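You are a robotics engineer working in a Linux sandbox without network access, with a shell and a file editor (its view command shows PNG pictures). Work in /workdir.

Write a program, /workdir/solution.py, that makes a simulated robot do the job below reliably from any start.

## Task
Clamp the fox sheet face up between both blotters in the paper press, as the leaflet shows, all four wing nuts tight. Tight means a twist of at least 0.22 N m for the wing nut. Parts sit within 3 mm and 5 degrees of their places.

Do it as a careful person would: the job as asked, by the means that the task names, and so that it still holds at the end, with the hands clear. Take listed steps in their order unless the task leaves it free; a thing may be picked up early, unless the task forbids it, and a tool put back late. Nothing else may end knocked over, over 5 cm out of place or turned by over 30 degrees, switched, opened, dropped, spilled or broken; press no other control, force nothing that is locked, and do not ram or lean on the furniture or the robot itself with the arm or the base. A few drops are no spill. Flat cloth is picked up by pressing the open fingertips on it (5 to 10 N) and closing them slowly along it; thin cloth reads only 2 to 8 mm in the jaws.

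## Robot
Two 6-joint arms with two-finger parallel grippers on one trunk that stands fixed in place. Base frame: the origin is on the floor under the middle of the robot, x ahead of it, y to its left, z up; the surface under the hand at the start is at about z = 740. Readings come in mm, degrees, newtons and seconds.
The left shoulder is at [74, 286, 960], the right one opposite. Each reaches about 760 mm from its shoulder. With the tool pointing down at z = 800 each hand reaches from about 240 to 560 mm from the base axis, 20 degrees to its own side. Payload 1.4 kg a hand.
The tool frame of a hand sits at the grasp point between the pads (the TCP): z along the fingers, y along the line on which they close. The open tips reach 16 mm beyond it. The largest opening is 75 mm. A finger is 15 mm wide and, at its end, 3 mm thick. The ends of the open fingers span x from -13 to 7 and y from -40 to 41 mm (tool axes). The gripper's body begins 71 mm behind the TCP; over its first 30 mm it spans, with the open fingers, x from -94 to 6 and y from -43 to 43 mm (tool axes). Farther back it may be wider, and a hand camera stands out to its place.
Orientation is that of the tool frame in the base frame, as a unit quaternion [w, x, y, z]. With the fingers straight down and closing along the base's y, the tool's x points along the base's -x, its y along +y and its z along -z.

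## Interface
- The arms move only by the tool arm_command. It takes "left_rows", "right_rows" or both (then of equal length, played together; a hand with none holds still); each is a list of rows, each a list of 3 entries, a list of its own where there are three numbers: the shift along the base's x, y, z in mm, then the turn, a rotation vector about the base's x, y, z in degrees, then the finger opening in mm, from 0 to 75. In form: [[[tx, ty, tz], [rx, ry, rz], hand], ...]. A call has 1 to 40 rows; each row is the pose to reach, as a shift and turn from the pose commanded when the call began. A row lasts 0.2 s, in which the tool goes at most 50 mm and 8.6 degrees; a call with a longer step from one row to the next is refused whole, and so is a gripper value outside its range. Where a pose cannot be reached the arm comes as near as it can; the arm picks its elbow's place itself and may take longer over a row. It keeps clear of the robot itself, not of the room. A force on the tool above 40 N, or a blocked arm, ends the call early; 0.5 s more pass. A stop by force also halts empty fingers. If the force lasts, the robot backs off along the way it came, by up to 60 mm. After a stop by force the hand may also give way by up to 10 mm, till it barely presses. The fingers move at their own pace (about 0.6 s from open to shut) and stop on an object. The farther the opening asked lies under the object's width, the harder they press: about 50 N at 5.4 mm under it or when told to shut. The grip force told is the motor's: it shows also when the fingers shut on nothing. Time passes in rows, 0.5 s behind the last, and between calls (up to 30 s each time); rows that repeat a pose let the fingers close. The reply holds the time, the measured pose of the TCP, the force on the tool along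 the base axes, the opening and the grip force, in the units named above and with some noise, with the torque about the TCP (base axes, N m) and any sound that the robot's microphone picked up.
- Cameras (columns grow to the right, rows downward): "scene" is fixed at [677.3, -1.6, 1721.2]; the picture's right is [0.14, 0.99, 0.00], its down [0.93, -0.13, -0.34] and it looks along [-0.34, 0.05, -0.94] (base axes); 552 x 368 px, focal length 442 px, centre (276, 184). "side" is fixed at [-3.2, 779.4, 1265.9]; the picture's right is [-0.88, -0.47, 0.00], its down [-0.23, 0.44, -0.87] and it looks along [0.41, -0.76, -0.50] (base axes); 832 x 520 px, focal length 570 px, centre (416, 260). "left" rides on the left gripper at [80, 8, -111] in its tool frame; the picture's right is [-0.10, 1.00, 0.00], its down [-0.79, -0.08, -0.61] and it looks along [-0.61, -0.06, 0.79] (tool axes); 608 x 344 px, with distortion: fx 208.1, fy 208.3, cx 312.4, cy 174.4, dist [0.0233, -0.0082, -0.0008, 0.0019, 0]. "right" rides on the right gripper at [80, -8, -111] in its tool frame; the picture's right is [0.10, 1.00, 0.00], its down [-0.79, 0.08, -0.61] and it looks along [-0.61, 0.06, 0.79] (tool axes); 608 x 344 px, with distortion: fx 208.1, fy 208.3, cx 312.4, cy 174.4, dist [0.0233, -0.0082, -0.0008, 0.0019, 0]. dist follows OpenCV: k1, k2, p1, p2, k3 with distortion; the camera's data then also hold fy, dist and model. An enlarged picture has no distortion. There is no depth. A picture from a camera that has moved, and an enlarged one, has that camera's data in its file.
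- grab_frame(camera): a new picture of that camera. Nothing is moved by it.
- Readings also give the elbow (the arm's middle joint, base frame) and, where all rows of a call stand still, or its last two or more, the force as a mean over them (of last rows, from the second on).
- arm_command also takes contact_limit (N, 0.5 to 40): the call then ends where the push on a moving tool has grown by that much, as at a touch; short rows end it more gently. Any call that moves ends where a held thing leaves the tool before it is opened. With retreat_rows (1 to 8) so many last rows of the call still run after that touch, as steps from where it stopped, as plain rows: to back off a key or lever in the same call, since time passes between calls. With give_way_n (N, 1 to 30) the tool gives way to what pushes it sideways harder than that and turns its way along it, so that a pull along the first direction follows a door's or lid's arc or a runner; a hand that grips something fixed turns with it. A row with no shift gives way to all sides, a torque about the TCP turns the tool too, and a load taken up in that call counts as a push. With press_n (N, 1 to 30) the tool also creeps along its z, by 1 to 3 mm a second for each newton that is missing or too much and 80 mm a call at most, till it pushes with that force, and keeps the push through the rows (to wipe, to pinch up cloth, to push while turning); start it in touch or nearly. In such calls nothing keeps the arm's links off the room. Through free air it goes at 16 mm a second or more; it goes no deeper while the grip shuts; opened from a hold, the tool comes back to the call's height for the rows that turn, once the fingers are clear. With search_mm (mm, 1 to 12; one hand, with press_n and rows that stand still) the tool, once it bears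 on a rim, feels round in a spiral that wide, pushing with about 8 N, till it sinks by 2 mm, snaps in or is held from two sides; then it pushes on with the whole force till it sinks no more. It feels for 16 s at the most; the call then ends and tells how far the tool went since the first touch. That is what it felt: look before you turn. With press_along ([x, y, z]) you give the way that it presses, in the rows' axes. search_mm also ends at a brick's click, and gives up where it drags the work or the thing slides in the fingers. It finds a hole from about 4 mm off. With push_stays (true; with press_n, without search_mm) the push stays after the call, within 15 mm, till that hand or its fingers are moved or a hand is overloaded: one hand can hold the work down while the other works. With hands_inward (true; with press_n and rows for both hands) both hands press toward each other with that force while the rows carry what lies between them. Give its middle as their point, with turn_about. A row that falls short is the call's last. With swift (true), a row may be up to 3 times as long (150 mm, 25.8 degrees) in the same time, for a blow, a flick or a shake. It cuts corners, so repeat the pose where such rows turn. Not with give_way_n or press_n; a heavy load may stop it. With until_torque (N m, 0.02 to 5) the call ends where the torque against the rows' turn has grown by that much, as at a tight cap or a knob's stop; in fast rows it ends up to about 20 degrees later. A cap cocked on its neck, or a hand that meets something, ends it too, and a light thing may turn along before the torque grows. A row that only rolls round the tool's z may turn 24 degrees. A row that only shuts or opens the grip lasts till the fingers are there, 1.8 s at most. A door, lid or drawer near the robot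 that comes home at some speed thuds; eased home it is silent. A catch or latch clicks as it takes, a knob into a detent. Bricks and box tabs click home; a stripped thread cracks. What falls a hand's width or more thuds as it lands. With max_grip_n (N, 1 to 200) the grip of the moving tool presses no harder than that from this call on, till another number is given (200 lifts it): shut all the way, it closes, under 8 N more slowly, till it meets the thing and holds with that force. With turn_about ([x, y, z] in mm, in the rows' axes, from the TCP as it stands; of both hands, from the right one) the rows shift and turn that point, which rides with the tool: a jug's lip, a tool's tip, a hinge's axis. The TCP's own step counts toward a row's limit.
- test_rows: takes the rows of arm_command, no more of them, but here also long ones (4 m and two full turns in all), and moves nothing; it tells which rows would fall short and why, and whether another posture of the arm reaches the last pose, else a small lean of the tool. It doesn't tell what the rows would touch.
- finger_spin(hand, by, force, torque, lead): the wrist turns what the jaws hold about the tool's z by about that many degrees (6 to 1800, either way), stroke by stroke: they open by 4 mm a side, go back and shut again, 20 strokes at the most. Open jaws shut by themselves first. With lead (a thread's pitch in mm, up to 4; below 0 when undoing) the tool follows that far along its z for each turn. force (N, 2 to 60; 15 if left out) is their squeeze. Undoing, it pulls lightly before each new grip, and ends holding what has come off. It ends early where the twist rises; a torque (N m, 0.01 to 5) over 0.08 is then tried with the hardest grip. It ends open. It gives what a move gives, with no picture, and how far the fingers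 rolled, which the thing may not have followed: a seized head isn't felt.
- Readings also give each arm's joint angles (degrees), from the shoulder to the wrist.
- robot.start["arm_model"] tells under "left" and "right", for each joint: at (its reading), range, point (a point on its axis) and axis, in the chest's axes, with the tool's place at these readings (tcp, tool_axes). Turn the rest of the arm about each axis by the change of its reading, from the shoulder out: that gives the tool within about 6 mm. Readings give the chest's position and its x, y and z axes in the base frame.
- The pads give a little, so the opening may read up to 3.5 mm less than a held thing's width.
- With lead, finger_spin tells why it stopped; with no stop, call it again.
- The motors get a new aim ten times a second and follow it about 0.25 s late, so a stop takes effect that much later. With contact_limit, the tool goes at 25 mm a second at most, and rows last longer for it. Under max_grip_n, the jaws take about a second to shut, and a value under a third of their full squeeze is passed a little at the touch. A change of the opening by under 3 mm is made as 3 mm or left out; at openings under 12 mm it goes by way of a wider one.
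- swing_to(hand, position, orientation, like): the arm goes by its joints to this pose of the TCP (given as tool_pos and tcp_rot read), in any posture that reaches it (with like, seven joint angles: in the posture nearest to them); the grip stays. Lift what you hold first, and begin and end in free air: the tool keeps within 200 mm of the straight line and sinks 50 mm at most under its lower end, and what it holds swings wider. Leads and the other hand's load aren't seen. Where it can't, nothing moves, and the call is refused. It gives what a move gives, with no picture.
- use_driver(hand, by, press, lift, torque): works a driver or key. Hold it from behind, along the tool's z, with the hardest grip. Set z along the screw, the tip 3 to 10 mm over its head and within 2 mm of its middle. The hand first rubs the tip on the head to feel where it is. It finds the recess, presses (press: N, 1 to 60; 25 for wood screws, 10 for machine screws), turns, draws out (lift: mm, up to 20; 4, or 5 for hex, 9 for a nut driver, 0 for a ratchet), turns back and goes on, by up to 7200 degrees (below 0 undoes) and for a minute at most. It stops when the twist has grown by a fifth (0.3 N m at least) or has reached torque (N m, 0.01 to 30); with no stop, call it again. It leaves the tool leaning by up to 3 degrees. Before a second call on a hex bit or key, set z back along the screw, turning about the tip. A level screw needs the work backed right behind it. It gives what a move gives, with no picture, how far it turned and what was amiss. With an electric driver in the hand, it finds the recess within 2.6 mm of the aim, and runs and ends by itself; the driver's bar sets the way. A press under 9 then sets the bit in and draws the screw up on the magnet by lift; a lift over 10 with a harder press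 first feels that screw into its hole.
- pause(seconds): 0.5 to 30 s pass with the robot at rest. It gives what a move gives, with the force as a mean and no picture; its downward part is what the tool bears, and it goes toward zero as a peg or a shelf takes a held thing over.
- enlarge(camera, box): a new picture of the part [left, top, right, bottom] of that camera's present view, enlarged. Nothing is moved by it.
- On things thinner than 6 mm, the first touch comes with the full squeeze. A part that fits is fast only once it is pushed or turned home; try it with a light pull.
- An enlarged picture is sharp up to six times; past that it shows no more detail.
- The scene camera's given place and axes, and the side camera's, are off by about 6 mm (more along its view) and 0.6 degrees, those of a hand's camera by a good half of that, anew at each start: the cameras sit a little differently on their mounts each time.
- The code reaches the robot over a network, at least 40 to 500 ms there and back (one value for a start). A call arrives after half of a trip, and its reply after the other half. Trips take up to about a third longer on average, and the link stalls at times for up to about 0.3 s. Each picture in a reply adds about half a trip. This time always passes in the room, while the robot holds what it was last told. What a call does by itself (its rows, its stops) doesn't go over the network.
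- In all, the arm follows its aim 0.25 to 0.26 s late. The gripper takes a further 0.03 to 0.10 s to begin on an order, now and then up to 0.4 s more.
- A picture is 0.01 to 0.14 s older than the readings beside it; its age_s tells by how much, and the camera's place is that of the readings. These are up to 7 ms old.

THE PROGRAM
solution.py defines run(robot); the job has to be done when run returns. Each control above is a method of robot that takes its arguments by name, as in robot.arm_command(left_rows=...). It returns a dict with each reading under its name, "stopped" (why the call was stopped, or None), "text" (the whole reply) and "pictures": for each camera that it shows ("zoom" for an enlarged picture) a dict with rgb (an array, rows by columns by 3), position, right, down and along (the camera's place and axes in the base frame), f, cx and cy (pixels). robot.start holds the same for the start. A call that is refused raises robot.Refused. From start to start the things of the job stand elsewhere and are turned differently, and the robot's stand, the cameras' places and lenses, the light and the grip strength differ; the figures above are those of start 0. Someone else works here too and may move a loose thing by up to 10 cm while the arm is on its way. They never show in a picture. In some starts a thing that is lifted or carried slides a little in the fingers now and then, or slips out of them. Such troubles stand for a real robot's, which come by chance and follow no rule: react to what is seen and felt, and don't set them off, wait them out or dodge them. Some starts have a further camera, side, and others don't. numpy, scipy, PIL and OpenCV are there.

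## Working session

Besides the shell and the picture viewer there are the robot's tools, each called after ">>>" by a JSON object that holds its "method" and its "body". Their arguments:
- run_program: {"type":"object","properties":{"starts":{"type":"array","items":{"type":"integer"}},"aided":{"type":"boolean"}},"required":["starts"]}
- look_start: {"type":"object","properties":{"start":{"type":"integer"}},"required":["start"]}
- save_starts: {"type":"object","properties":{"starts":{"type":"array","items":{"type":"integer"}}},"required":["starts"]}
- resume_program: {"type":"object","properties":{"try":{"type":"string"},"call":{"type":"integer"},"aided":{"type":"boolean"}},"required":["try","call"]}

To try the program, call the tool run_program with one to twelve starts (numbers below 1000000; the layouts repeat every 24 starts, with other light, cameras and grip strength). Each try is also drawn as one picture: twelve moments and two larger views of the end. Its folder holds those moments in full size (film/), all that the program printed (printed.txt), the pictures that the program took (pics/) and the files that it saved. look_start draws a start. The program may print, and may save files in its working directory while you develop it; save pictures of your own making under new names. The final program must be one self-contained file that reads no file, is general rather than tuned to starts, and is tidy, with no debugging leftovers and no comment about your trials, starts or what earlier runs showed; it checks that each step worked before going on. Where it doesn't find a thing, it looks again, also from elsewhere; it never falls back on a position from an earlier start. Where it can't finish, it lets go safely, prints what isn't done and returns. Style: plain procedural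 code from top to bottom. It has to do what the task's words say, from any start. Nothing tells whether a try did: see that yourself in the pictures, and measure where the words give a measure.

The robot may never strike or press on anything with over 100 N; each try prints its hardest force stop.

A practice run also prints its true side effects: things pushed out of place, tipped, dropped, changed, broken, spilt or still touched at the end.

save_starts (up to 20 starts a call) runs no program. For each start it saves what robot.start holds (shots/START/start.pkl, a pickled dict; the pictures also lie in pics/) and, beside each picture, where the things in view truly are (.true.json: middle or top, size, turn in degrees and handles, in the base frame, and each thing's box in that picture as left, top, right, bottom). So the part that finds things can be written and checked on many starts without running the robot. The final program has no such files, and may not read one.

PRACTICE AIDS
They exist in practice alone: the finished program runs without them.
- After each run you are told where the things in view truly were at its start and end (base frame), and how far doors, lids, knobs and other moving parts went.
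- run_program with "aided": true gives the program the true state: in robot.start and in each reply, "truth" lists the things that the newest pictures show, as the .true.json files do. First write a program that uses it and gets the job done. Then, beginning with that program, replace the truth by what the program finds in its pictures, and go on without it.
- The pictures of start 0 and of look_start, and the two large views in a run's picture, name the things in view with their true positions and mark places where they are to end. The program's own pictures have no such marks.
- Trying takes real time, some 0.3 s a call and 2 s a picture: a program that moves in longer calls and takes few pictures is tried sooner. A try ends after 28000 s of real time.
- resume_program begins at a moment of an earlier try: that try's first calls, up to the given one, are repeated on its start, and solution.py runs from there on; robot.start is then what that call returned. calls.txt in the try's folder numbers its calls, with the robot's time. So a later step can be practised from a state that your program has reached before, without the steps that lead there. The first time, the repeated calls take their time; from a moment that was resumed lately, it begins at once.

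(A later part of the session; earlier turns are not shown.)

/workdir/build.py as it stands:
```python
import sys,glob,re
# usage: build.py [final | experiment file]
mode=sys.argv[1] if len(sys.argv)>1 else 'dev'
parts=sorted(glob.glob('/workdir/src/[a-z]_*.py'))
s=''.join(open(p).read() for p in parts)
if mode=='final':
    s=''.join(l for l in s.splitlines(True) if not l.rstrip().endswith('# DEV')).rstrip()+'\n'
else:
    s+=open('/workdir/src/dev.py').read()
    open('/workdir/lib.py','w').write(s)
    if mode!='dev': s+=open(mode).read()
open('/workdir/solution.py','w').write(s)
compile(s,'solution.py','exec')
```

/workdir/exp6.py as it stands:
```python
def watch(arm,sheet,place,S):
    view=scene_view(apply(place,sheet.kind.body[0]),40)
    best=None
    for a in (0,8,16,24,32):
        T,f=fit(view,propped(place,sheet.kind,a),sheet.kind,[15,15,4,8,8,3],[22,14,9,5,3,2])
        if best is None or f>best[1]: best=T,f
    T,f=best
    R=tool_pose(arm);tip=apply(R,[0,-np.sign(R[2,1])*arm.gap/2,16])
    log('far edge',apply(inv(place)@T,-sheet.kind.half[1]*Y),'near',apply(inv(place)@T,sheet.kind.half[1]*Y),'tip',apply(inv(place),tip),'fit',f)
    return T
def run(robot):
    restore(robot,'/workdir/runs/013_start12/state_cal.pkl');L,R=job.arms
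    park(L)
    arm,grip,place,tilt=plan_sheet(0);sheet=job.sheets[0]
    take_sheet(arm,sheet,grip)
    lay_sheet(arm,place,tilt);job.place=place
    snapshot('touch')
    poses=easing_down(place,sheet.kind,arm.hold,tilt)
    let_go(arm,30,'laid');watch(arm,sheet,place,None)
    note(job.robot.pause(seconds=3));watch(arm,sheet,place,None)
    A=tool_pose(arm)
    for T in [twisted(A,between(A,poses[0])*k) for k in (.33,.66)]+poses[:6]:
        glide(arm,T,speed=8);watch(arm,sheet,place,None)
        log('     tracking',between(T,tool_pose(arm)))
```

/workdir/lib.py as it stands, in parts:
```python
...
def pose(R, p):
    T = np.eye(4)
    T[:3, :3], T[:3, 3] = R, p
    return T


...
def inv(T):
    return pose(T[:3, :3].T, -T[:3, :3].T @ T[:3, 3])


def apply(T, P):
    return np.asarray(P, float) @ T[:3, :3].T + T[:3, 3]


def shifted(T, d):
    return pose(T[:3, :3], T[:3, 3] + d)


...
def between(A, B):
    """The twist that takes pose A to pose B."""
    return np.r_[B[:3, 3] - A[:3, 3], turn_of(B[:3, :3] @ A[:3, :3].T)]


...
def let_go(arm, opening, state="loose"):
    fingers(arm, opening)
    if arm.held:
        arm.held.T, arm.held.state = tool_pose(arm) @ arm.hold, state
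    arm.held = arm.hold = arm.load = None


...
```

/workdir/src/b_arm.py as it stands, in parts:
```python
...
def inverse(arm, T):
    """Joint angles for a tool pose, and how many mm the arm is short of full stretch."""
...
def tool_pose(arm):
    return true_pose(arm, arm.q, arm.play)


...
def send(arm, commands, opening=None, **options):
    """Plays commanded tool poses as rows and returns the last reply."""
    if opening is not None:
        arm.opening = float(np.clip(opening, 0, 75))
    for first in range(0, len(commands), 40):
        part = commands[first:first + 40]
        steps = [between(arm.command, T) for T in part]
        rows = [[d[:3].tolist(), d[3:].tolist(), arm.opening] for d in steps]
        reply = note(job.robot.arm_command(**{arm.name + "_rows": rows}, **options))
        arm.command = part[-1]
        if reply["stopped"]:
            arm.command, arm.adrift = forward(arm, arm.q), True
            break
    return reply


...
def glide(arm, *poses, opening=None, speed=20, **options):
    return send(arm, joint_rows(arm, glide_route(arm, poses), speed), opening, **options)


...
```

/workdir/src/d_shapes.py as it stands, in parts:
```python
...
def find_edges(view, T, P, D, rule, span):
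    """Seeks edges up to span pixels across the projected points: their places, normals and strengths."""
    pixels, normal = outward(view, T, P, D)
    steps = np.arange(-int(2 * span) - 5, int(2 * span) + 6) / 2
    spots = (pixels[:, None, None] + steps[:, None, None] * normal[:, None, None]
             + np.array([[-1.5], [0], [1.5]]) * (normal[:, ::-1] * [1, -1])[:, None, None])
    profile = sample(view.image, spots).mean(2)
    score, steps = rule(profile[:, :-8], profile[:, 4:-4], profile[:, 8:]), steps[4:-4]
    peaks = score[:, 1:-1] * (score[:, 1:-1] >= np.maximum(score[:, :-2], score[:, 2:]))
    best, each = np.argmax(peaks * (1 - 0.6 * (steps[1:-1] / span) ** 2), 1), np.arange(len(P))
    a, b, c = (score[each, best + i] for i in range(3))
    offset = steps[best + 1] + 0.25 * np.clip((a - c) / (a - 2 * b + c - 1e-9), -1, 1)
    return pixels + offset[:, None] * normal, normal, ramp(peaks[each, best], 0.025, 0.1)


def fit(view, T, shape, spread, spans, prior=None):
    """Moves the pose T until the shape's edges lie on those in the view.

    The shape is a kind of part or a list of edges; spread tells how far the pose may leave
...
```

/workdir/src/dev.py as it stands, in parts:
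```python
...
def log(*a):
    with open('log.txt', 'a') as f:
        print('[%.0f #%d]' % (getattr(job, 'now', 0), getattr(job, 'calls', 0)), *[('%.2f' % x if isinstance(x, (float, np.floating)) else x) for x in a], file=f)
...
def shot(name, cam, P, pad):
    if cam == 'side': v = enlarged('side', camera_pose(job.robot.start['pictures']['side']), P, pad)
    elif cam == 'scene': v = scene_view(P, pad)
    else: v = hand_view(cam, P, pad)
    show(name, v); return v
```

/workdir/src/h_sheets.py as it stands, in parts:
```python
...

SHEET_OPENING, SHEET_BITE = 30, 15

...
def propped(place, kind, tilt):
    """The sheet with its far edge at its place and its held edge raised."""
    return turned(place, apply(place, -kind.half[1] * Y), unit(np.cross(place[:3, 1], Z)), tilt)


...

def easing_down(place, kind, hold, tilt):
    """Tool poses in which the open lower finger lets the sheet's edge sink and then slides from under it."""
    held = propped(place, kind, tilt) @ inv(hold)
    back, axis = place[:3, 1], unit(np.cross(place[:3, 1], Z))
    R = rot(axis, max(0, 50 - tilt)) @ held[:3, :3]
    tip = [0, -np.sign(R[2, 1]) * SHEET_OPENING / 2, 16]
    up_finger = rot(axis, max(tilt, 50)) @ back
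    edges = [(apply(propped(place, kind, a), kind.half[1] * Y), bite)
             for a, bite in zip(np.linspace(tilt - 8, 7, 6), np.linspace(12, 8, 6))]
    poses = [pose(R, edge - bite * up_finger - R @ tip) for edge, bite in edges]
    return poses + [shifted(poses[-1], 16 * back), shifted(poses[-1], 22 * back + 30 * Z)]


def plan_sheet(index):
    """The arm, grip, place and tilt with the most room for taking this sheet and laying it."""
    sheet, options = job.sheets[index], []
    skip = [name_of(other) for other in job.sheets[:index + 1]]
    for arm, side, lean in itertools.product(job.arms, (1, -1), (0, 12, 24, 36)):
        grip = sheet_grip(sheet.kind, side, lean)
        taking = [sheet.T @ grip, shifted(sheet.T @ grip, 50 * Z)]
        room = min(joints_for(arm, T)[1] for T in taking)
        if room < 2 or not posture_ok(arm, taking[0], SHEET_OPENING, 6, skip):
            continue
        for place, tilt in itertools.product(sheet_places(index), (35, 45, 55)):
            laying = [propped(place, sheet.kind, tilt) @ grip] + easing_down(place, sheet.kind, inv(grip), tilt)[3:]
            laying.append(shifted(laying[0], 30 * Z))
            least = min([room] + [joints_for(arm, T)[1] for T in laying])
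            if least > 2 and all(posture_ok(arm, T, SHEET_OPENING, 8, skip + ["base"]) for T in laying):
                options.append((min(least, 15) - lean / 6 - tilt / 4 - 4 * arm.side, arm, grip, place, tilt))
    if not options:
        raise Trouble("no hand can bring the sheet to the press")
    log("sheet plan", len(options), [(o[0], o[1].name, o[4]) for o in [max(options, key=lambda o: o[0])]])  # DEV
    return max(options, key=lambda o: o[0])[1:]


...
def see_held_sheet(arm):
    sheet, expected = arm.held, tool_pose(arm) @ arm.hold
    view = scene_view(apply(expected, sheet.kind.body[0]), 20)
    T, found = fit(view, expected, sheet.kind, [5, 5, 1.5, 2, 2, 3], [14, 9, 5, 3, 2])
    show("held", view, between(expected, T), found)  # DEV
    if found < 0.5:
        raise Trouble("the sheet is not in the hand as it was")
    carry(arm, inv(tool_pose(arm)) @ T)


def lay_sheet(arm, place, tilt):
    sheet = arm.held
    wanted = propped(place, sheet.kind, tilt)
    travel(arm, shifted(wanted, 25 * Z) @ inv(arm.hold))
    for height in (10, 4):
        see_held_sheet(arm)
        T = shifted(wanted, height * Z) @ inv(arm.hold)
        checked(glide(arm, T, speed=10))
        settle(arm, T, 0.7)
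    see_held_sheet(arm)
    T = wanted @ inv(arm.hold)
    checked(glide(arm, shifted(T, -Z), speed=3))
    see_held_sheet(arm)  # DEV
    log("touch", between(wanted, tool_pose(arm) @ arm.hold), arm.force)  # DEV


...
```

>>> {"method": "resume_program", "body": {"try": "013_start12", "call": 52, "aided": true}}

```text
start 12: the program ran to its end; ended at 110 s after 41 calls; force stops 0; side effects: none; picture: runs/015_start12/film.png
truly, at the start (base frame, mm): press base middle [458.0, 200.0, 776.0], turned -90.0 degrees; blotter middle [483.0, -58.0, 815.0], turned 90.0 degrees; fox sheet middle [483.0, -11.0, 805.0], turned -90.0 degrees; blotter middle [483.0, -108.0, 815.0], turned 90.0 degrees; press plate middle [478.0, 549.0, 767.0], turned 30.0 degrees; spacer washer middle [532.0, 332.0, 752.0], turned -164.0 degrees; spacer washer middle [422.0, 333.0, 752.0], turned 34.0 degrees; spacer washer middle [311.0, 481.0, 752.0], turned 90.0 degrees; spacer washer middle [282.0, 570.0, 752.0], turned -98.0 degrees; wing nut middle [326.0, 40.0, 758.0], turned 160.0 degrees; wing nut middle [326.0, -22.0, 758.0], turned 175.0 degrees; wing nut middle [326.0, -84.0, 758.0], turned -170.0 degrees; wing nut middle [333.0, -152.0, 756.0], turned 136.0 degrees; press drawing board middle [438.0, 200.0, 744.0], turned -90.0 degrees; sheet holder middle [483.0, -60.0, 762.0], turned -90.0 degrees; leaflet middle [740.0, 233.0, 873.0], turned -89.0 degrees
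truly, at the end (base frame, mm): press base middle [458.0, 200.0, 776.0], turned -90.0 degrees; blotter middle [461.0, 217.0, 771.0], turned -90.0 degrees; fox sheet middle [483.0, -11.0, 805.0], turned -90.0 degrees; blotter middle [483.0, -108.0, 815.0], turned 90.0 degrees; press plate middle [478.0, 549.0, 767.0], turned 30.0 degrees; spacer washer middle [532.0, 332.0, 752.0], turned -164.0 degrees; spacer washer middle [422.0, 333.0, 752.0], turned 34.0 degrees; spacer washer middle [311.0, 481.0, 752.0], turned 90.0 degrees; spacer washer middle [282.0, 570.0, 752.0], turned -98.0 degrees; wing nut middle [326.0, 40.0, 758.0], turned 160.0 degrees; wing nut middle [326.0, -22.0, 758.0], turned 175.0 degrees; wing nut middle [326.0, -84.0, 758.0], turned -170.0 degrees; wing nut middle [335.0, -153.0, 756.0], turned 136.0 degrees; press drawing board middle [438.0, 200.0, 744.0], turned -90.0 degrees; sheet holder middle [483.0, -59.0, 762.0], turned -90.0 degrees; leaflet middle [740.0, 233.0, 873.0], turned -89.0 degrees
```

```bash
cd /workdir && d=$(ls -d runs/* | tail -1); cut -c1-200 $d/log.txt
```

```text
[72 #53] sheet plan 14 [(6.25, 'right', 35)]
[77 #55] 001_sheet [-4.14  4.36 -1.02 -0.2   0.11 -0.28] 0.61
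[81 #58] gap 1.00 2.00
[86 #61] 002_held [ 4.75 -1.48 -1.33 -1.92  0.22  0.37] 0.82
[92 #68] settle gave up [-0.49 -0.35 -0.92  0.02  0.2  -0.08]
[92 #69] 003_held [-0.33 -0.13 -1.22  0.07  0.08 -0.05] 0.87
[93 #71] 004_held [-0.29  0.02 -2.12  0.36 -0.15  0.4 ] 0.91
[95 #73] 005_held [-0.07 -0.42 -2.32 -0.14  0.44 -0.31] 0.89
[95 #73] touch [ 0.07 -1.07 -4.14 -0.25  0.51 -0.21] [-0.5  0.4 -0.8]
[95 #73] snapshot touch
[96 #75] far edge [  0.81 -61.29  -9.72] near [-0.16 46.6  51.39] tip [ 4.48 35.14 49.95] fit 0.91
[100 #77] far edge [  0.66 -61.41  -8.57] near [-0.33 46.22 52.99] tip [ 4.43 34.81 50.19] fit 0.91
[101 #79] far edge [ -0.51 -63.11  -7.51] near [-2.82 44.29 54.42] tip [ 1.7  35.07 50.54] fit 0.97
[101 #79]      tracking [ 1.19  1.45  1.48  0.66 -0.23  0.24]
[103 #81] far edge [ -0.78 -63.76 -10.01] near [-4.18 43.34 52.41] tip [-1.18 36.36 52.  ] fit 0.95
[103 #81]      tracking [ 2.46  2.07  3.93  0.93 -0.59 -0.05]
[104 #83] far edge [ -1.   -64.96  -9.89] near [-4.64 43.63 49.87] tip [-1.84 38.99 50.82] fit 0.94
[104 #83]      tracking [ 1.6   1.53  3.66  0.71 -0.61  0.05]
[105 #85] far edge [ -1.01 -67.22 -11.62] near [-3.55 46.08 38.69] tip [-0.57 42.57 42.47] fit 0.95
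[105 #85]      tracking [ 0.39  2.12  2.56  0.64 -0.42  0.16]
[106 #87] far edge [ -1.59 -67.99  -9.3 ] near [-4.83 48.94 31.85] tip [-2.4  47.74 35.57] fit 0.95
[106 #87]      tracking [ 2.22  0.69  3.12  0.43 -0.48 -0.03]
[108 #89] far edge [ -1.93 -78.02   2.92] near [-3.56 42.69 31.25] tip [-1.15 49.68 28.15] fit 0.72
[108 #89]      tracking [ 1.01  1.79  3.38  0.39 -0.35  0.02]
[109 #91] far edge [ -1.94 -78.02   2.9 ] near [-3.55 42.69 31.25] tip [-2.37 50.94 20.59] fit 0.72
[109 #91]      tracking [ 2.17  2.91  3.63  0.64 -0.49  0.02]
[110 #93] far edge [ -1.91 -78.01   3.02] near [-3.57 42.73 31.22] tip [-2.66 53.32 12.8 ] fit 0.72
[110 #93]      tracking [ 2.47  2.44  3.77  0.52 -0.49 -0.  ]
```

```bash
cd /workdir && python3 - <<'EOF'
s=open('src/d_shapes.py').read()
s=s.replace('''    offset = steps[best + 1] + 0.25 * np.clip((a - c) / (a - 2 * b + c - 1e-9), -1, 1)
''','''    offset = steps[best + 1] + 0.25 * np.clip((a - c) / (a - 2 * b + c - 1e-9), -1, 1)
    if rule is not dark_line:
        across = profile[each[:, None], best[:, None] + np.arange(11)]
        change = across[:, -1:] - across[:, :1]
        mix = ((across - across[:, :1]) * change).sum(2) / ((change ** 2).sum(2) + 1)
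        offset = steps[best + 1] + (5.5 - np.clip(mix, 0, 1).sum(1)) / 2
''')
open('src/d_shapes.py','w').write(s)
s=open('src/b_arm.py').read()
s=s.replace('''        arm.command = part[-1]
''','''        record(arm, [arm.command] + part, options)  # DEV
        arm.command = part[-1]
''')
open('src/b_arm.py','w').write(s)
s=open('src/dev.py').read()
s+='''def record(arm, part, options):
    with open('moves.pkl', 'ab') as f: pickle.dump((arm.name, np.array([inverse(arm, T)[0] for T in part]), arm.q, arm.held and arm.held.kind.half[0], arm.force, arm.torque, arm.gap, list(options)), f)
'''
open('src/dev.py','w').write(s)
s=open('src/h_sheets.py').read()
s=s.replace("[5, 5, 1.5, 2, 2, 3], [14, 9, 5, 3, 2]","[5, 5, 0.02, 1, 1, 3], [14, 9, 5, 3, 2]")
a=s.index('def easing_down');b=s.index('def plan_sheet')
s=s[:a]+'''def easing_down(place, kind, hold, tilt):
    """Tool poses in which the open lower finger lets the sheet's edge sink and then slides from under it."""
    R = (propped(place, kind, tilt) @ inv(hold))[:3, :3]
    back, up_finger = place[:3, 1], propped(place, kind, tilt)[:3, 1]
    tip = [0, -np.sign(R[2, 1]) * SHEET_OPENING / 2, 16]
    edges = [(apply(propped(place, kind, a), kind.half[1] * Y), bite)
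             for a, bite in zip(np.linspace(tilt - 12, 6.5, 6), np.linspace(SHEET_BITE - 2, 8, 6))]
    poses = [pose(R, edge - bite * up_finger - R @ tip) for edge, bite in edges]
    return poses + [shifted(poses[-1], 16 * back), shifted(poses[-1], 22 * back + 30 * Z)]


'''+s[b:]
s=s.replace("SHEET_OPENING, SHEET_BITE = 30, 15","SHEET_OPENING, SHEET_BITE = 26, 20")
s=s.replace("glide(arm, shifted(T, -Z), speed=3)","glide(arm, shifted(T, -2.5 * Z), speed=3)")
s=s.replace("(35, 45, 55)","(28, 34, 40, 48)")
open('src/h_sheets.py','w').write(s)
EOF
python3 - <<'EOF'
s=open('/workdir/exp6.py').read()
a=s.index("    let_go(arm,30")
s=s[:a]+'''    let_go(arm,SHEET_OPENING,'laid');watch(arm,sheet,place,None)
    glide(arm,*poses[:6],speed=8);watch(arm,sheet,place,None);log('     tracking',between(poses[5],tool_pose(arm)))
    shot('low','side',apply(place,sheet.kind.body[0]),30)
    glide(arm,*poses[6:],speed=8);watch(arm,sheet,place,None)
'''
s=s.replace("[15,15,4,8,8,3]","[15,15,.5,8,8,3]").replace("(0,8,16,24,32)","(0,4,8,12,16,20,24,28,32)")
open('/workdir/exp6.py','w').write(s)
EOF
python3 build.py exp6.py
```

```text
(no output)
```

>>> {"method": "resume_program", "body": {"try": "013_start12", "call": 52, "aided": true}}

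```text
start 12: the program crashed; ended at 77 s after 3 calls; force stops 0; side effects: none; picture: runs/016_start12/film.png
truly, at the start (base frame, mm): press base middle [458.0, 200.0, 776.0], turned -90.0 degrees; blotter middle [483.0, -58.0, 815.0], turned 90.0 degrees; fox sheet middle [483.0, -11.0, 805.0], turned -90.0 degrees; blotter middle [483.0, -108.0, 815.0], turned 90.0 degrees; press plate middle [478.0, 549.0, 767.0], turned 30.0 degrees; spacer washer middle [532.0, 332.0, 752.0], turned -164.0 degrees; spacer washer middle [422.0, 333.0, 752.0], turned 34.0 degrees; spacer washer middle [311.0, 481.0, 752.0], turned 90.0 degrees; spacer washer middle [282.0, 570.0, 752.0], turned -98.0 degrees; wing nut middle [326.0, 40.0, 758.0], turned 160.0 degrees; wing nut middle [326.0, -22.0, 758.0], turned 175.0 degrees; wing nut middle [326.0, -84.0, 758.0], turned -170.0 degrees; wing nut middle [333.0, -152.0, 756.0], turned 136.0 degrees; press drawing board middle [438.0, 200.0, 744.0], turned -90.0 degrees; sheet holder middle [483.0, -60.0, 762.0], turned -90.0 degrees; leaflet middle [740.0, 233.0, 873.0], turned -89.0 degrees
truly, at the end (base frame, mm): press base middle [458.0, 200.0, 776.0], turned -90.0 degrees; blotter middle [483.0, -58.0, 815.0], turned 90.0 degrees; fox sheet middle [483.0, -11.0, 805.0], turned -90.0 degrees; blotter middle [483.0, -108.0, 815.0], turned 90.0 degrees; press plate middle [478.0, 549.0, 767.0], turned 30.0 degrees; spacer washer middle [532.0, 332.0, 752.0], turned -164.0 degrees; spacer washer middle [422.0, 333.0, 752.0], turned 34.0 degrees; spacer washer middle [311.0, 481.0, 752.0], turned 90.0 degrees; spacer washer middle [282.0, 570.0, 752.0], turned -98.0 degrees; wing nut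 middle [326.0, 40.0, 758.0], turned 160.0 degrees; wing nut middle [326.0, -22.0, 758.0], turned 175.0 degrees; wing nut middle [326.0, -84.0, 758.0], turned -170.0 degrees; wing nut middle [333.0, -152.0, 756.0], turned 136.0 degrees; sheet holder middle [483.0, -60.0, 762.0], turned -90.0 degrees; press drawing board middle [438.0, 200.0, 744.0], turned -90.0 degrees; leaflet middle [740.0, 233.0, 873.0], turned -89.0 degrees
Traceback (most recent call last):
  File "solution.py", line 1391, in run
    take_sheet(arm,sheet,grip)
    ~~~~~~~~~~^^^^^^^^^^^^^^^^
  File "solution.py", line 1261, in take_sheet
    raise Trouble("a sheet is not where it was seen")
<run_path>.Trouble: a sheet is not where it was seen
```

```bash
cd /workdir && d=$(ls -d runs/* | tail -1); cut -c1-200 $d/log.txt
```

```text
[72 #53] sheet plan 11 [(5.0, 'right', 40)]
[77 #55] 001_sheet [ 2.07 -1.58  0.54  0.02 -0.01  1.62] 0.21
```

```bash
cd /workdir && ls && wc -l src/*.py && cat src/a_geom.py
```

```text
ana1.py
ana2.py
ana3.py
build.py
cal1.pkl
cal1.py
cal2.py
col.py
exp1.py
exp2.py
exp3.py
exp4.py
exp5.py
exp6.py
fing.py
fing2.py
lib.py
map1.py
meas.py
meas2.py
meas3.py
mm.py
mont.py
old
pics
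runs
shots
solution.py
src
start0
t1.py
t_cand.py
tab.py
  123 src/a_geom.py
  324 src/b_arm.py
  141 src/c_vis.py
  198 src/d_shapes.py
   64 src/dev.py
  230 src/e_survey.py
   71 src/f_cal.py
  104 src/g_grip.py
  121 src/h_sheets.py
 1376 total
"""Loads the paper press: blotter, fox sheet, blotter, plate, washers, wing nuts.

Lengths are in mm and angles in degrees. A pose is a 4 x 4 matrix. The fixed camera finds
the parts; each arm is calibrated against the outline on the press base, and its hand
camera guides every grasp and every insertion.
"""
import itertools
from types import SimpleNamespace

import cv2
import numpy as np
from scipy.optimize import least_squares
from scipy.spatial.transform import Rotation

X, Y, Z = np.eye(3)
FLIP = np.diag([-1.0, 1.0, -1.0])

# Heights; the board's top is taken as the datum and the arms are calibrated to it.
TABLE_Z, BOARD_Z, BASE_Z = 740.0, 748.0, 770.5

# Half sizes and other dimensions of the parts.
BOARD = (160.0, 395.0)
PRESS = (118.0, 95.0)
OUTLINE = (85.7, 64.9)
STUDS = np.array([[98.0, 75, 0], [-98, 75, 0], [-98, -75, 0], [98, -75, 0]])
STUD_HEIGHT = 34.5
PLATE_THICK = 12.0
HANDLE, HANDLE_TOP = (50.0, 10.0), 38.0

job = SimpleNamespace()


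class Trouble(Exception):
    """A step did not work."""


# ---------------------------------------------------------------- geometry

def rot(axis, degrees):
    return cv2.Rodrigues(np.radians(degrees) * np.asarray(axis, float))[0]


def turn_of(R):
    return Rotation.from_matrix(R).as_rotvec(degrees=True)


def unit(v):
    v = np.asarray(v, float)
    return v / (np.linalg.norm(v, axis=-1, keepdims=True) + 1e-12)


def pose(R, p):
    T = np.eye(4)
    T[:3, :3], T[:3, 3] = R, p
    return T


def flat(x, y, z, yaw=0.0):
    return pose(rot(Z, yaw), [x, y, z])


def inv(T):
    return pose(T[:3, :3].T, -T[:3, :3].T @ T[:3, 3])


def apply(T, P):
    return np.asarray(P, float) @ T[:3, :3].T + T[:3, 3]


def shifted(T, d):
    return pose(T[:3, :3], T[:3, 3] + d)


def twisted(T, d):
    """T shifted by d[:3] and turned about its own origin by the rotation vector d[3:]."""
    return pose(rot(d[3:], 1) @ T[:3, :3], T[:3, 3] + d[:3])


def turned(T, point, axis, degrees):
    R = rot(axis, degrees)
    return pose(R @ T[:3, :3], point + R @ (T[:3, 3] - point))


def between(A, B):
    """The twist that takes pose A to pose B."""
    return np.r_[B[:3, 3] - A[:3, 3], turn_of(B[:3, :3] @ A[:3, :3].T)]


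def heading(v):
    return np.degrees(np.arctan2(v[1], v[0]))


def wrap(degrees, period=360):
    return (degrees + period / 2) % period - period / 2


def tilt_of(T):
    return np.degrees(np.arccos(np.clip(T[2, 2], -1, 1)))


def levelled(T, z):
    return flat(T[0, 3], T[1, 3], z, heading(T[:3, 0]))


def pointing_down(yaw=0.0, lean=0.0):
    """Fingers down, the camera behind them as seen along yaw, the tips leaning ahead."""
    return rot(Z, yaw) @ rot(Y, -lean) @ FLIP


def ramp(x, low, high):
    return np.clip((x - low) / (high - low), 0, 1)


def box_distance(T, half, P):
    d = np.abs(apply(inv(T), P)) - half
    return np.linalg.norm(np.maximum(d, 0), axis=-1) + np.minimum(d.max(-1), 0)


def box_points(half, step):
    axes = [np.linspace(-h, h, int(2 * h / step) + 2) if h > 1.5 else [0.0] for h in half]
    return np.array(list(itertools.product(*axes)))
```

```bash
cd /workdir && cat src/b_arm.py
```

```text
# ---------------------------------------------------------------- arm model

JOINT_RANGE = np.array([[-148, 148], [-88, 118], [-88, 85], [-178, -2], [-88, 88], [-118, 118.0]])
UPPER_ARM, FOREARM, WRIST, HAND = 264.0, np.array([245.0, 0, 60]), 74.0, np.array([44.0, 0, 166.3])
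FRICTION_BAND = np.array([0.19, 0.7, 0.45, 0.35, 0.34, 0.34])
GEAR_PLAY = 0.15
# Spread of the arm's errors: joint zeros, sag, place of the arm, mount of its camera.
ERROR_SPREAD = np.array([1, 1, 2, 3, 3, 2, 0.01, 0.1, 0.3, 0.5, 0.4, 0.01,
                         15, 15, 15, 4, 4, 4, 0.4, 0.4, 0.4])


def chain(arm, q):
    """Points on the joint axes, the axes and the tool pose for joint angles q."""
    R1 = rot(Z, q[0])
    R2, R3, R4 = (R1 @ rot(Y, pitch) for pitch in np.cumsum(q[1:4]))
    R5 = R4 @ rot(X, q[4])
    R6 = R5 @ rot(Z, q[5]) @ FLIP
    steps = [arm.root, R1 @ [20, 0, 0], R2[:, 2] * UPPER_ARM, R3 @ FOREARM, -R4[:, 2] * WRIST, 0 * Z]
    points = np.cumsum(steps, axis=0)
    axes = np.array([Z, R1[:, 1], R1[:, 1], R1[:, 1], R4[:, 0], R5[:, 2]])
    return points, axes, pose(R6, points[5] + R6 @ HAND)


def forward(arm, q):
    return chain(arm, q)[2]


def inverse(arm, T):
    """Joint angles for a tool pose, and how many mm the arm is short of full stretch."""
    wrist = T[:3, 3] - T[:3, :3] @ HAND - arm.root
    pan = heading(wrist)
    M = rot(Z, -pan) @ T[:3, :3] @ FLIP
    pitch, side, roll = np.degrees([np.arctan2(M[0, 2], M[2, 2]), np.arcsin(np.clip(-M[1, 2], -1, 1)),
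                                    np.arctan2(M[1, 0], M[1, 1])])
    v = rot(Z, -pan) @ wrist - [20, 0, 0] + rot(Y, pitch)[:, 2] * WRIST
    span, fore = np.hypot(v[0], v[2]), np.linalg.norm(FOREARM)
    bend = np.arccos(np.clip((span ** 2 - UPPER_ARM ** 2 - fore ** 2) / (2 * UPPER_ARM * fore), -1, 1))
    lift = np.degrees(np.arctan2(v[0], v[2]) - np.arctan2(fore * np.sin(bend), UPPER_ARM + fore * np.cos(bend)))
    elbow = np.degrees(bend - np.arctan2(FOREARM[0], FOREARM[2]))
    return np.array([pan, lift, elbow, pitch - lift - elbow, side, roll]), UPPER_ARM + fore - span


def gravity_torques(arm, q):
    points, axes, T = chain(arm, q)
    masses = [(1, 1.4, points[1:3].mean(0)), (2, 1.0, points[2:4].mean(0)), (4, 0.9, points[4]),
              (5, 0.7, points[4] + 85 * T[:3, 2])]
    torques = np.zeros(6)
    for joint, kg, centre in masses:
        torques[:joint + 1] += (np.cross(centre - points, -0.00981 * kg * Z) * axes).sum(1)[:joint + 1]
    return torques - [0, 7, 4, 0, 0, 0]


def joint_errors(arm, q):
    return arm.errors[:6] + arm.errors[6:12] * gravity_torques(arm, q)


def true_pose(arm, q, play=0.0):
    return shifted(forward(arm, q + joint_errors(arm, q) + play * np.eye(6)[0]), arm.errors[12:15])


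def joints_for(arm, T):
    """Joint readings that truly put the tool at T, and the room left to the arm's limits."""
    q, spare = inverse(arm, shifted(T, -arm.errors[12:15]))
    q = q - joint_errors(arm, q - arm.errors[:6])
    room = np.minimum(q - JOINT_RANGE[:, 0], JOINT_RANGE[:, 1] - q).min() - 1.5
    return q, min(room, spare - 3, (q[2] + 64) / 2)


def tool_pose(arm):
    return true_pose(arm, arm.q, arm.play)


def camera_mount(arm):
    return twisted(arm.mount, arm.errors[15:])


def read_pose(reading, name):
    w, x, y, z = reading[name + "_tcp_rot"]
    return pose(Rotation.from_quat([x, y, z, w]).as_matrix(), reading[name + "_tool_pos"])


def make_arm(name):
    start = job.robot.start
    first_axis = start["arm_model"][name]["point"][0]
    T = read_pose(start, name)
    arm = SimpleNamespace(name=name, side=1 if name == "left" else -1, command=T, errors=np.zeros(21),
                          root=np.add(start["chest position"], [first_axis[0], first_axis[1], 0]),
                          mount=inv(T) @ camera_pose(start["pictures"][name]), play=0.0,
                          opening=75.0, held=None, hold=None, load=None, sag=np.zeros(6), adrift=False)
    arm.q = inverse(arm, T)[0]
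    return arm


def note(reply):
    """Takes over the readings of a reply."""
    for arm in job.arms:
        if arm.name + "_tool_pos" in reply:
            q = inverse(arm, read_pose(reply, arm.name))[0]
            arm.play = np.clip(arm.play - (q[0] - arm.q[0]), -GEAR_PLAY, GEAR_PLAY)
            arm.q = q
            arm.gap = reply[arm.name + "_finger_gap"]
            arm.force = np.array(reply.get(arm.name + "_mean force", reply[arm.name + "_wrist_force"]))
            arm.torque = np.array(reply[arm.name + "_wrist_torque"])
    return reply


# ---------------------------------------------------------------- clearance

def hand_balls(opening):
    """Balls (x, y, z, radius) that fill the hand, in tool axes."""
    finger = [(4, 1.5, 14, 2), (-3, 1.5, 14, 2), (3, 2.5, 5, 3), (-11, 2.5, 4, 3), (2, 3.5, -6, 4),
              (-19, 3.5, -6, 4), (0, 6, -20, 6), (-16, 6, -20, 6), (-32, 5, -20, 6), (-4, 10, -38, 10),
              (-26, 10, -38, 10), (-48, 9, -40, 9), (-6, 16, -57, 12), (-34, 16, -57, 12),
              (-62, 16, -57, 12), (-86, 16, -57, 11)]
    balls = [(x, s * (y + opening / 2), z, r) for x, y, z, r in finger for s in (1, -1)]
    balls += [(x, y, -78, 12) for x in (-5, -32, -60, -86) for y in (-32, 0, 32)]
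    balls += [(-44, 0, z, 31) for z in (-105, -135)] + [(-44, 0, -170, 40), (-84, 0, -100, 16)]
    balls += [(x, 0, -124, 10) for x in (10, 35, 60)] + [(87, 0, -121, 20)]
    return np.array(balls, float)


def tool_balls(T, opening, load=None):
    balls = hand_balls(opening)
    if load is not None:
        balls = np.vstack([balls, load])
    return np.c_[apply(T, balls[:, :3]), balls[:, 3]]


def arm_balls(arm, q, opening, load=None):
    points, axes, T = chain(arm, q + arm.errors[:6])
    links = [points[2] + f * (points[3] - points[2]) for f in (0, 0.25, 0.5, 0.75, 1)]
    links += [points[4] + 45 * axes[4], points[1:3].mean(0)]
    balls = np.vstack([np.c_[links, np.full(len(links), 42.0)], tool_balls(T, opening, load)])
    return balls + np.r_[arm.errors[12:15], 0]


def clearance(balls, skip=()):
    """The least distance from the balls to the things of the room."""
    least = np.inf
    for name, (T, half) in obstacles().items():
        if not name.startswith(tuple(skip)):
            least = min(least, (box_distance(T, half, balls[..., :3]) - balls[..., 3]).min())
    return least


def arms_apart(arm, balls):
    other = job.arms[arm is job.arms[0]]
    theirs = arm_balls(other, other.q, other.opening, other.load)[::2]
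    ours = balls.reshape(-1, 4)[::3]
    return (np.linalg.norm(ours[:, None, :3] - theirs[:, :3], axis=2) - ours[:, 3:] - theirs[:, 3]).min()


def posture_ok(arm, T, opening, margin, skip=(), load=None):
    q, room = joints_for(arm, T)
    return room > 0 and clearance(arm_balls(arm, q, opening, load), skip) > margin


def leg_clear(arm, qa, qb, margin):
    """Whether the joints can go straight from qa to qb; less room is asked close to the ends."""
    steps = int(np.abs((qb - qa) * [1.5, 1.5, 1, 1, 1, 0.6]).max() / 3) + 2
    balls = np.array([arm_balls(arm, qa + f * (qb - qa), arm.opening, arm.load) for f in np.linspace(0, 1, steps)])
    need = min(margin, clearance(balls[0]) - 1, clearance(balls[-1]) - 1)
    return clearance(balls) >= need and arms_apart(arm, balls) > 25


def plan(arm, goal, margin=22):
    """Joint waypoints from the present posture to the goal that keep clear of the room."""
    def raised(q, height, back):
        T = true_pose(arm, q)
        inward = unit((arm.root - T[:3, 3]) * [1, 1, 0])
        high = joints_for(arm, shifted(T, height * Z + back * inward))[0]
        return np.clip(high, JOINT_RANGE[:, 0] + [4, 4, 26, 4, 4, 4], JOINT_RANGE[:, 1] - 4)

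    lifts = [(0, 0), (35, 0), (80, 10), (140, 30), (210, 60)]
    pairs = sorted(itertools.product(lifts, lifts), key=lambda p: p[0][0] + p[1][0])
    routes = [[raised(arm.q, *a)] * (a[0] > 0) + [raised(goal, *b)] * (b[0] > 0) for a, b in pairs]
    for a, b in pairs:
        first, last = raised(arm.q, *a), raised(goal, *b)
        for folded in ([5, -5, -85], [-10, 0, -75]):
            middle = (first + last) / 2
            middle[1:4] = folded
            routes.append([first, middle, last])
    known = {}
    for route in routes:
        points = [arm.q] + route + [goal]
        for qa, qb in zip(points, points[1:]):
            key = (qa.tobytes(), qb.tobytes())
            if key not in known:
                known[key] = leg_clear(arm, qa, qb, margin)
            if not known[key]:
                break
        else:
            return points[1:]
    if margin > 8:
        return plan(arm, goal, margin / 2)
    raise Trouble("no clear way for the %s arm" % arm.name)


# ---------------------------------------------------------------- motion

def send(arm, commands, opening=None, **options):
    """Plays commanded tool poses as rows and returns the last reply."""
    if opening is not None:
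        arm.opening = float(np.clip(opening, 0, 75))
    for first in range(0, len(commands), 40):
        part = commands[first:first + 40]
        steps = [between(arm.command, T) for T in part]
        rows = [[d[:3].tolist(), d[3:].tolist(), arm.opening] for d in steps]
        reply = note(job.robot.arm_command(**{arm.name + "_rows": rows}, **options))
        record(arm, [arm.command] + part, options)  # DEV
        arm.command = part[-1]
        if reply["stopped"]:
            arm.command, arm.adrift = forward(arm, arm.q), True
            break
    return reply


def joint_rows(arm, waypoints, speed):
    """Commanded poses along joint waypoints at up to speed mm a row, eased at both ends."""
    points = [inverse(arm, arm.command)[0]] + list(waypoints)
    fine = [points[0]]
    for qa, qb in zip(points, points[1:]):
        count = int(np.abs(qb - qa).max() / 2) + 1
        fine += [qa + (qb - qa) * (i + 1) / count for i in range(count)]
    poses = [forward(arm, q) for q in fine]
    steps = np.array([between(A, B) for A, B in zip(poses, poses[1:])])
    cost = np.maximum(np.linalg.norm(steps[:, :3], axis=1) / speed,
                      np.linalg.norm(steps[:, 3:], axis=1) / min(8.0, speed / 3))
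    along = np.r_[0, np.cumsum(cost + 1e-9)]
    count = int(along[-1]) + 1
    pace = np.r_[0.5, np.ones(count - 1), 0.5] if count > 2 else np.ones(count)
    marks = np.cumsum(pace) / pace.sum() * along[-1]
    return [forward(arm, np.array([np.interp(m, along, joint) for joint in np.transpose(fine)])) for m in marks]


def against_friction(arm, goal, start):
    """The joint command that ends at the goal readings although the joints drag."""
    push = np.clip((goal - start) / 0.12, -1, 1)
    return np.clip(goal + arm.sag + FRICTION_BAND * push, JOINT_RANGE[:, 0] + 0.3, JOINT_RANGE[:, 1] - 0.3)


def goal_joints(arm, T):
    q, room = joints_for(arm, T)
    if room < -1.4:
        raise Trouble("out of the %s arm's reach" % arm.name)
    q[0] -= np.clip(arm.play - 3 * (q[0] - arm.play - arm.q[0]), -GEAR_PLAY, GEAR_PLAY)
    return q


def checked(reply):
    if reply["stopped"]:
        raise Trouble("the arm was stopped: " + reply["stopped"])
    return reply


def regain(arm):
    """After a stopped call the commanded pose is not known exactly; this sets it anew, in free air."""
    if arm.adrift:
        T = forward(arm, arm.q)
        x, y, z, w = Rotation.from_matrix(T[:3, :3]).as_quat()
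        note(job.robot.swing_to(hand=arm.name, position=T[:3, 3].tolist(), orientation=[w, x, y, z]))
        arm.command, arm.adrift = T, False


def travel(arm, T, opening=None, speed=46):
    """Goes to a pose in free air by a clear way."""
    regain(arm)
    if opening is not None and abs(opening - arm.opening) > 2:
        arm.opening = opening
    route = plan(arm, goal_joints(arm, T))
    route[-1] = against_friction(arm, route[-1], ([arm.q] + route)[-2])
    return checked(send(arm, joint_rows(arm, route, speed)))


def glide_route(arm, poses):
    """Joint commands that take the tool along straight lines through the poses."""
    route, here, q = [], tool_pose(arm), arm.q
    for T in poses:
        d = between(here, T)
        count = int(max(np.linalg.norm(d[:3]) / 8, np.linalg.norm(d[3:]) / 4)) + 1
        for i in range(count):
            goal = goal_joints(arm, twisted(here, d * (i + 1) / count))
            route.append(against_friction(arm, goal, q))
            q = goal
        here = T
    return route


def glide(arm, *poses, opening=None, speed=20, **options):
    return send(arm, joint_rows(arm, glide_route(arm, poses), speed), opening, **options)


def settle(arm, T, within=0.8, tries=6):
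    """Corrects the command until the readings put the tool at T; the wrist takes up the last bit."""
    for _ in range(tries):
        off = between(tool_pose(arm), T)
        aside, close = np.hypot(*off[:2]), abs(off[2]) < 1 + within and np.linalg.norm(off[3:]) < 1.4
        if close and aside < within:
            return
        goal = goal_joints(arm, T)
        if close and aside < 3:
            points, axes, here = chain(arm, arm.q + arm.errors[:6])
            levers = np.radians(np.cross(axes, here[:3, 3] - points))[3:5, :2]
            goal = arm.q + np.r_[0, 0, 0, np.linalg.solve(levers @ levers.T + 0.3 * np.eye(2), levers @ off[:2]), 0]
        moving = np.abs(goal - arm.q) > 0.05
        command = np.where(moving, against_friction(arm, goal, arm.q), inverse(arm, arm.command)[0])
        checked(send(arm, joint_rows(arm, [command], 20)))
        arm.sag += 0.5 * (goal - arm.q) * moving
    log("settle gave up", between(tool_pose(arm), T))  # DEV


def fingers(arm, opening, force=200):
    """Opens or shuts the fingers and returns the gap."""
    send(arm, [arm.command], opening, max_grip_n=force)
    return arm.gap


def park(arm):
    """Folds the arm away to its own side, out of the fixed camera's view of the board."""
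    goal = np.array([85 * arm.side, -5, 5, -20, 0, 0.0])
    if np.abs(goal - arm.q).max() > 5:
        checked(send(arm, joint_rows(arm, plan(arm, goal), 46)))
```

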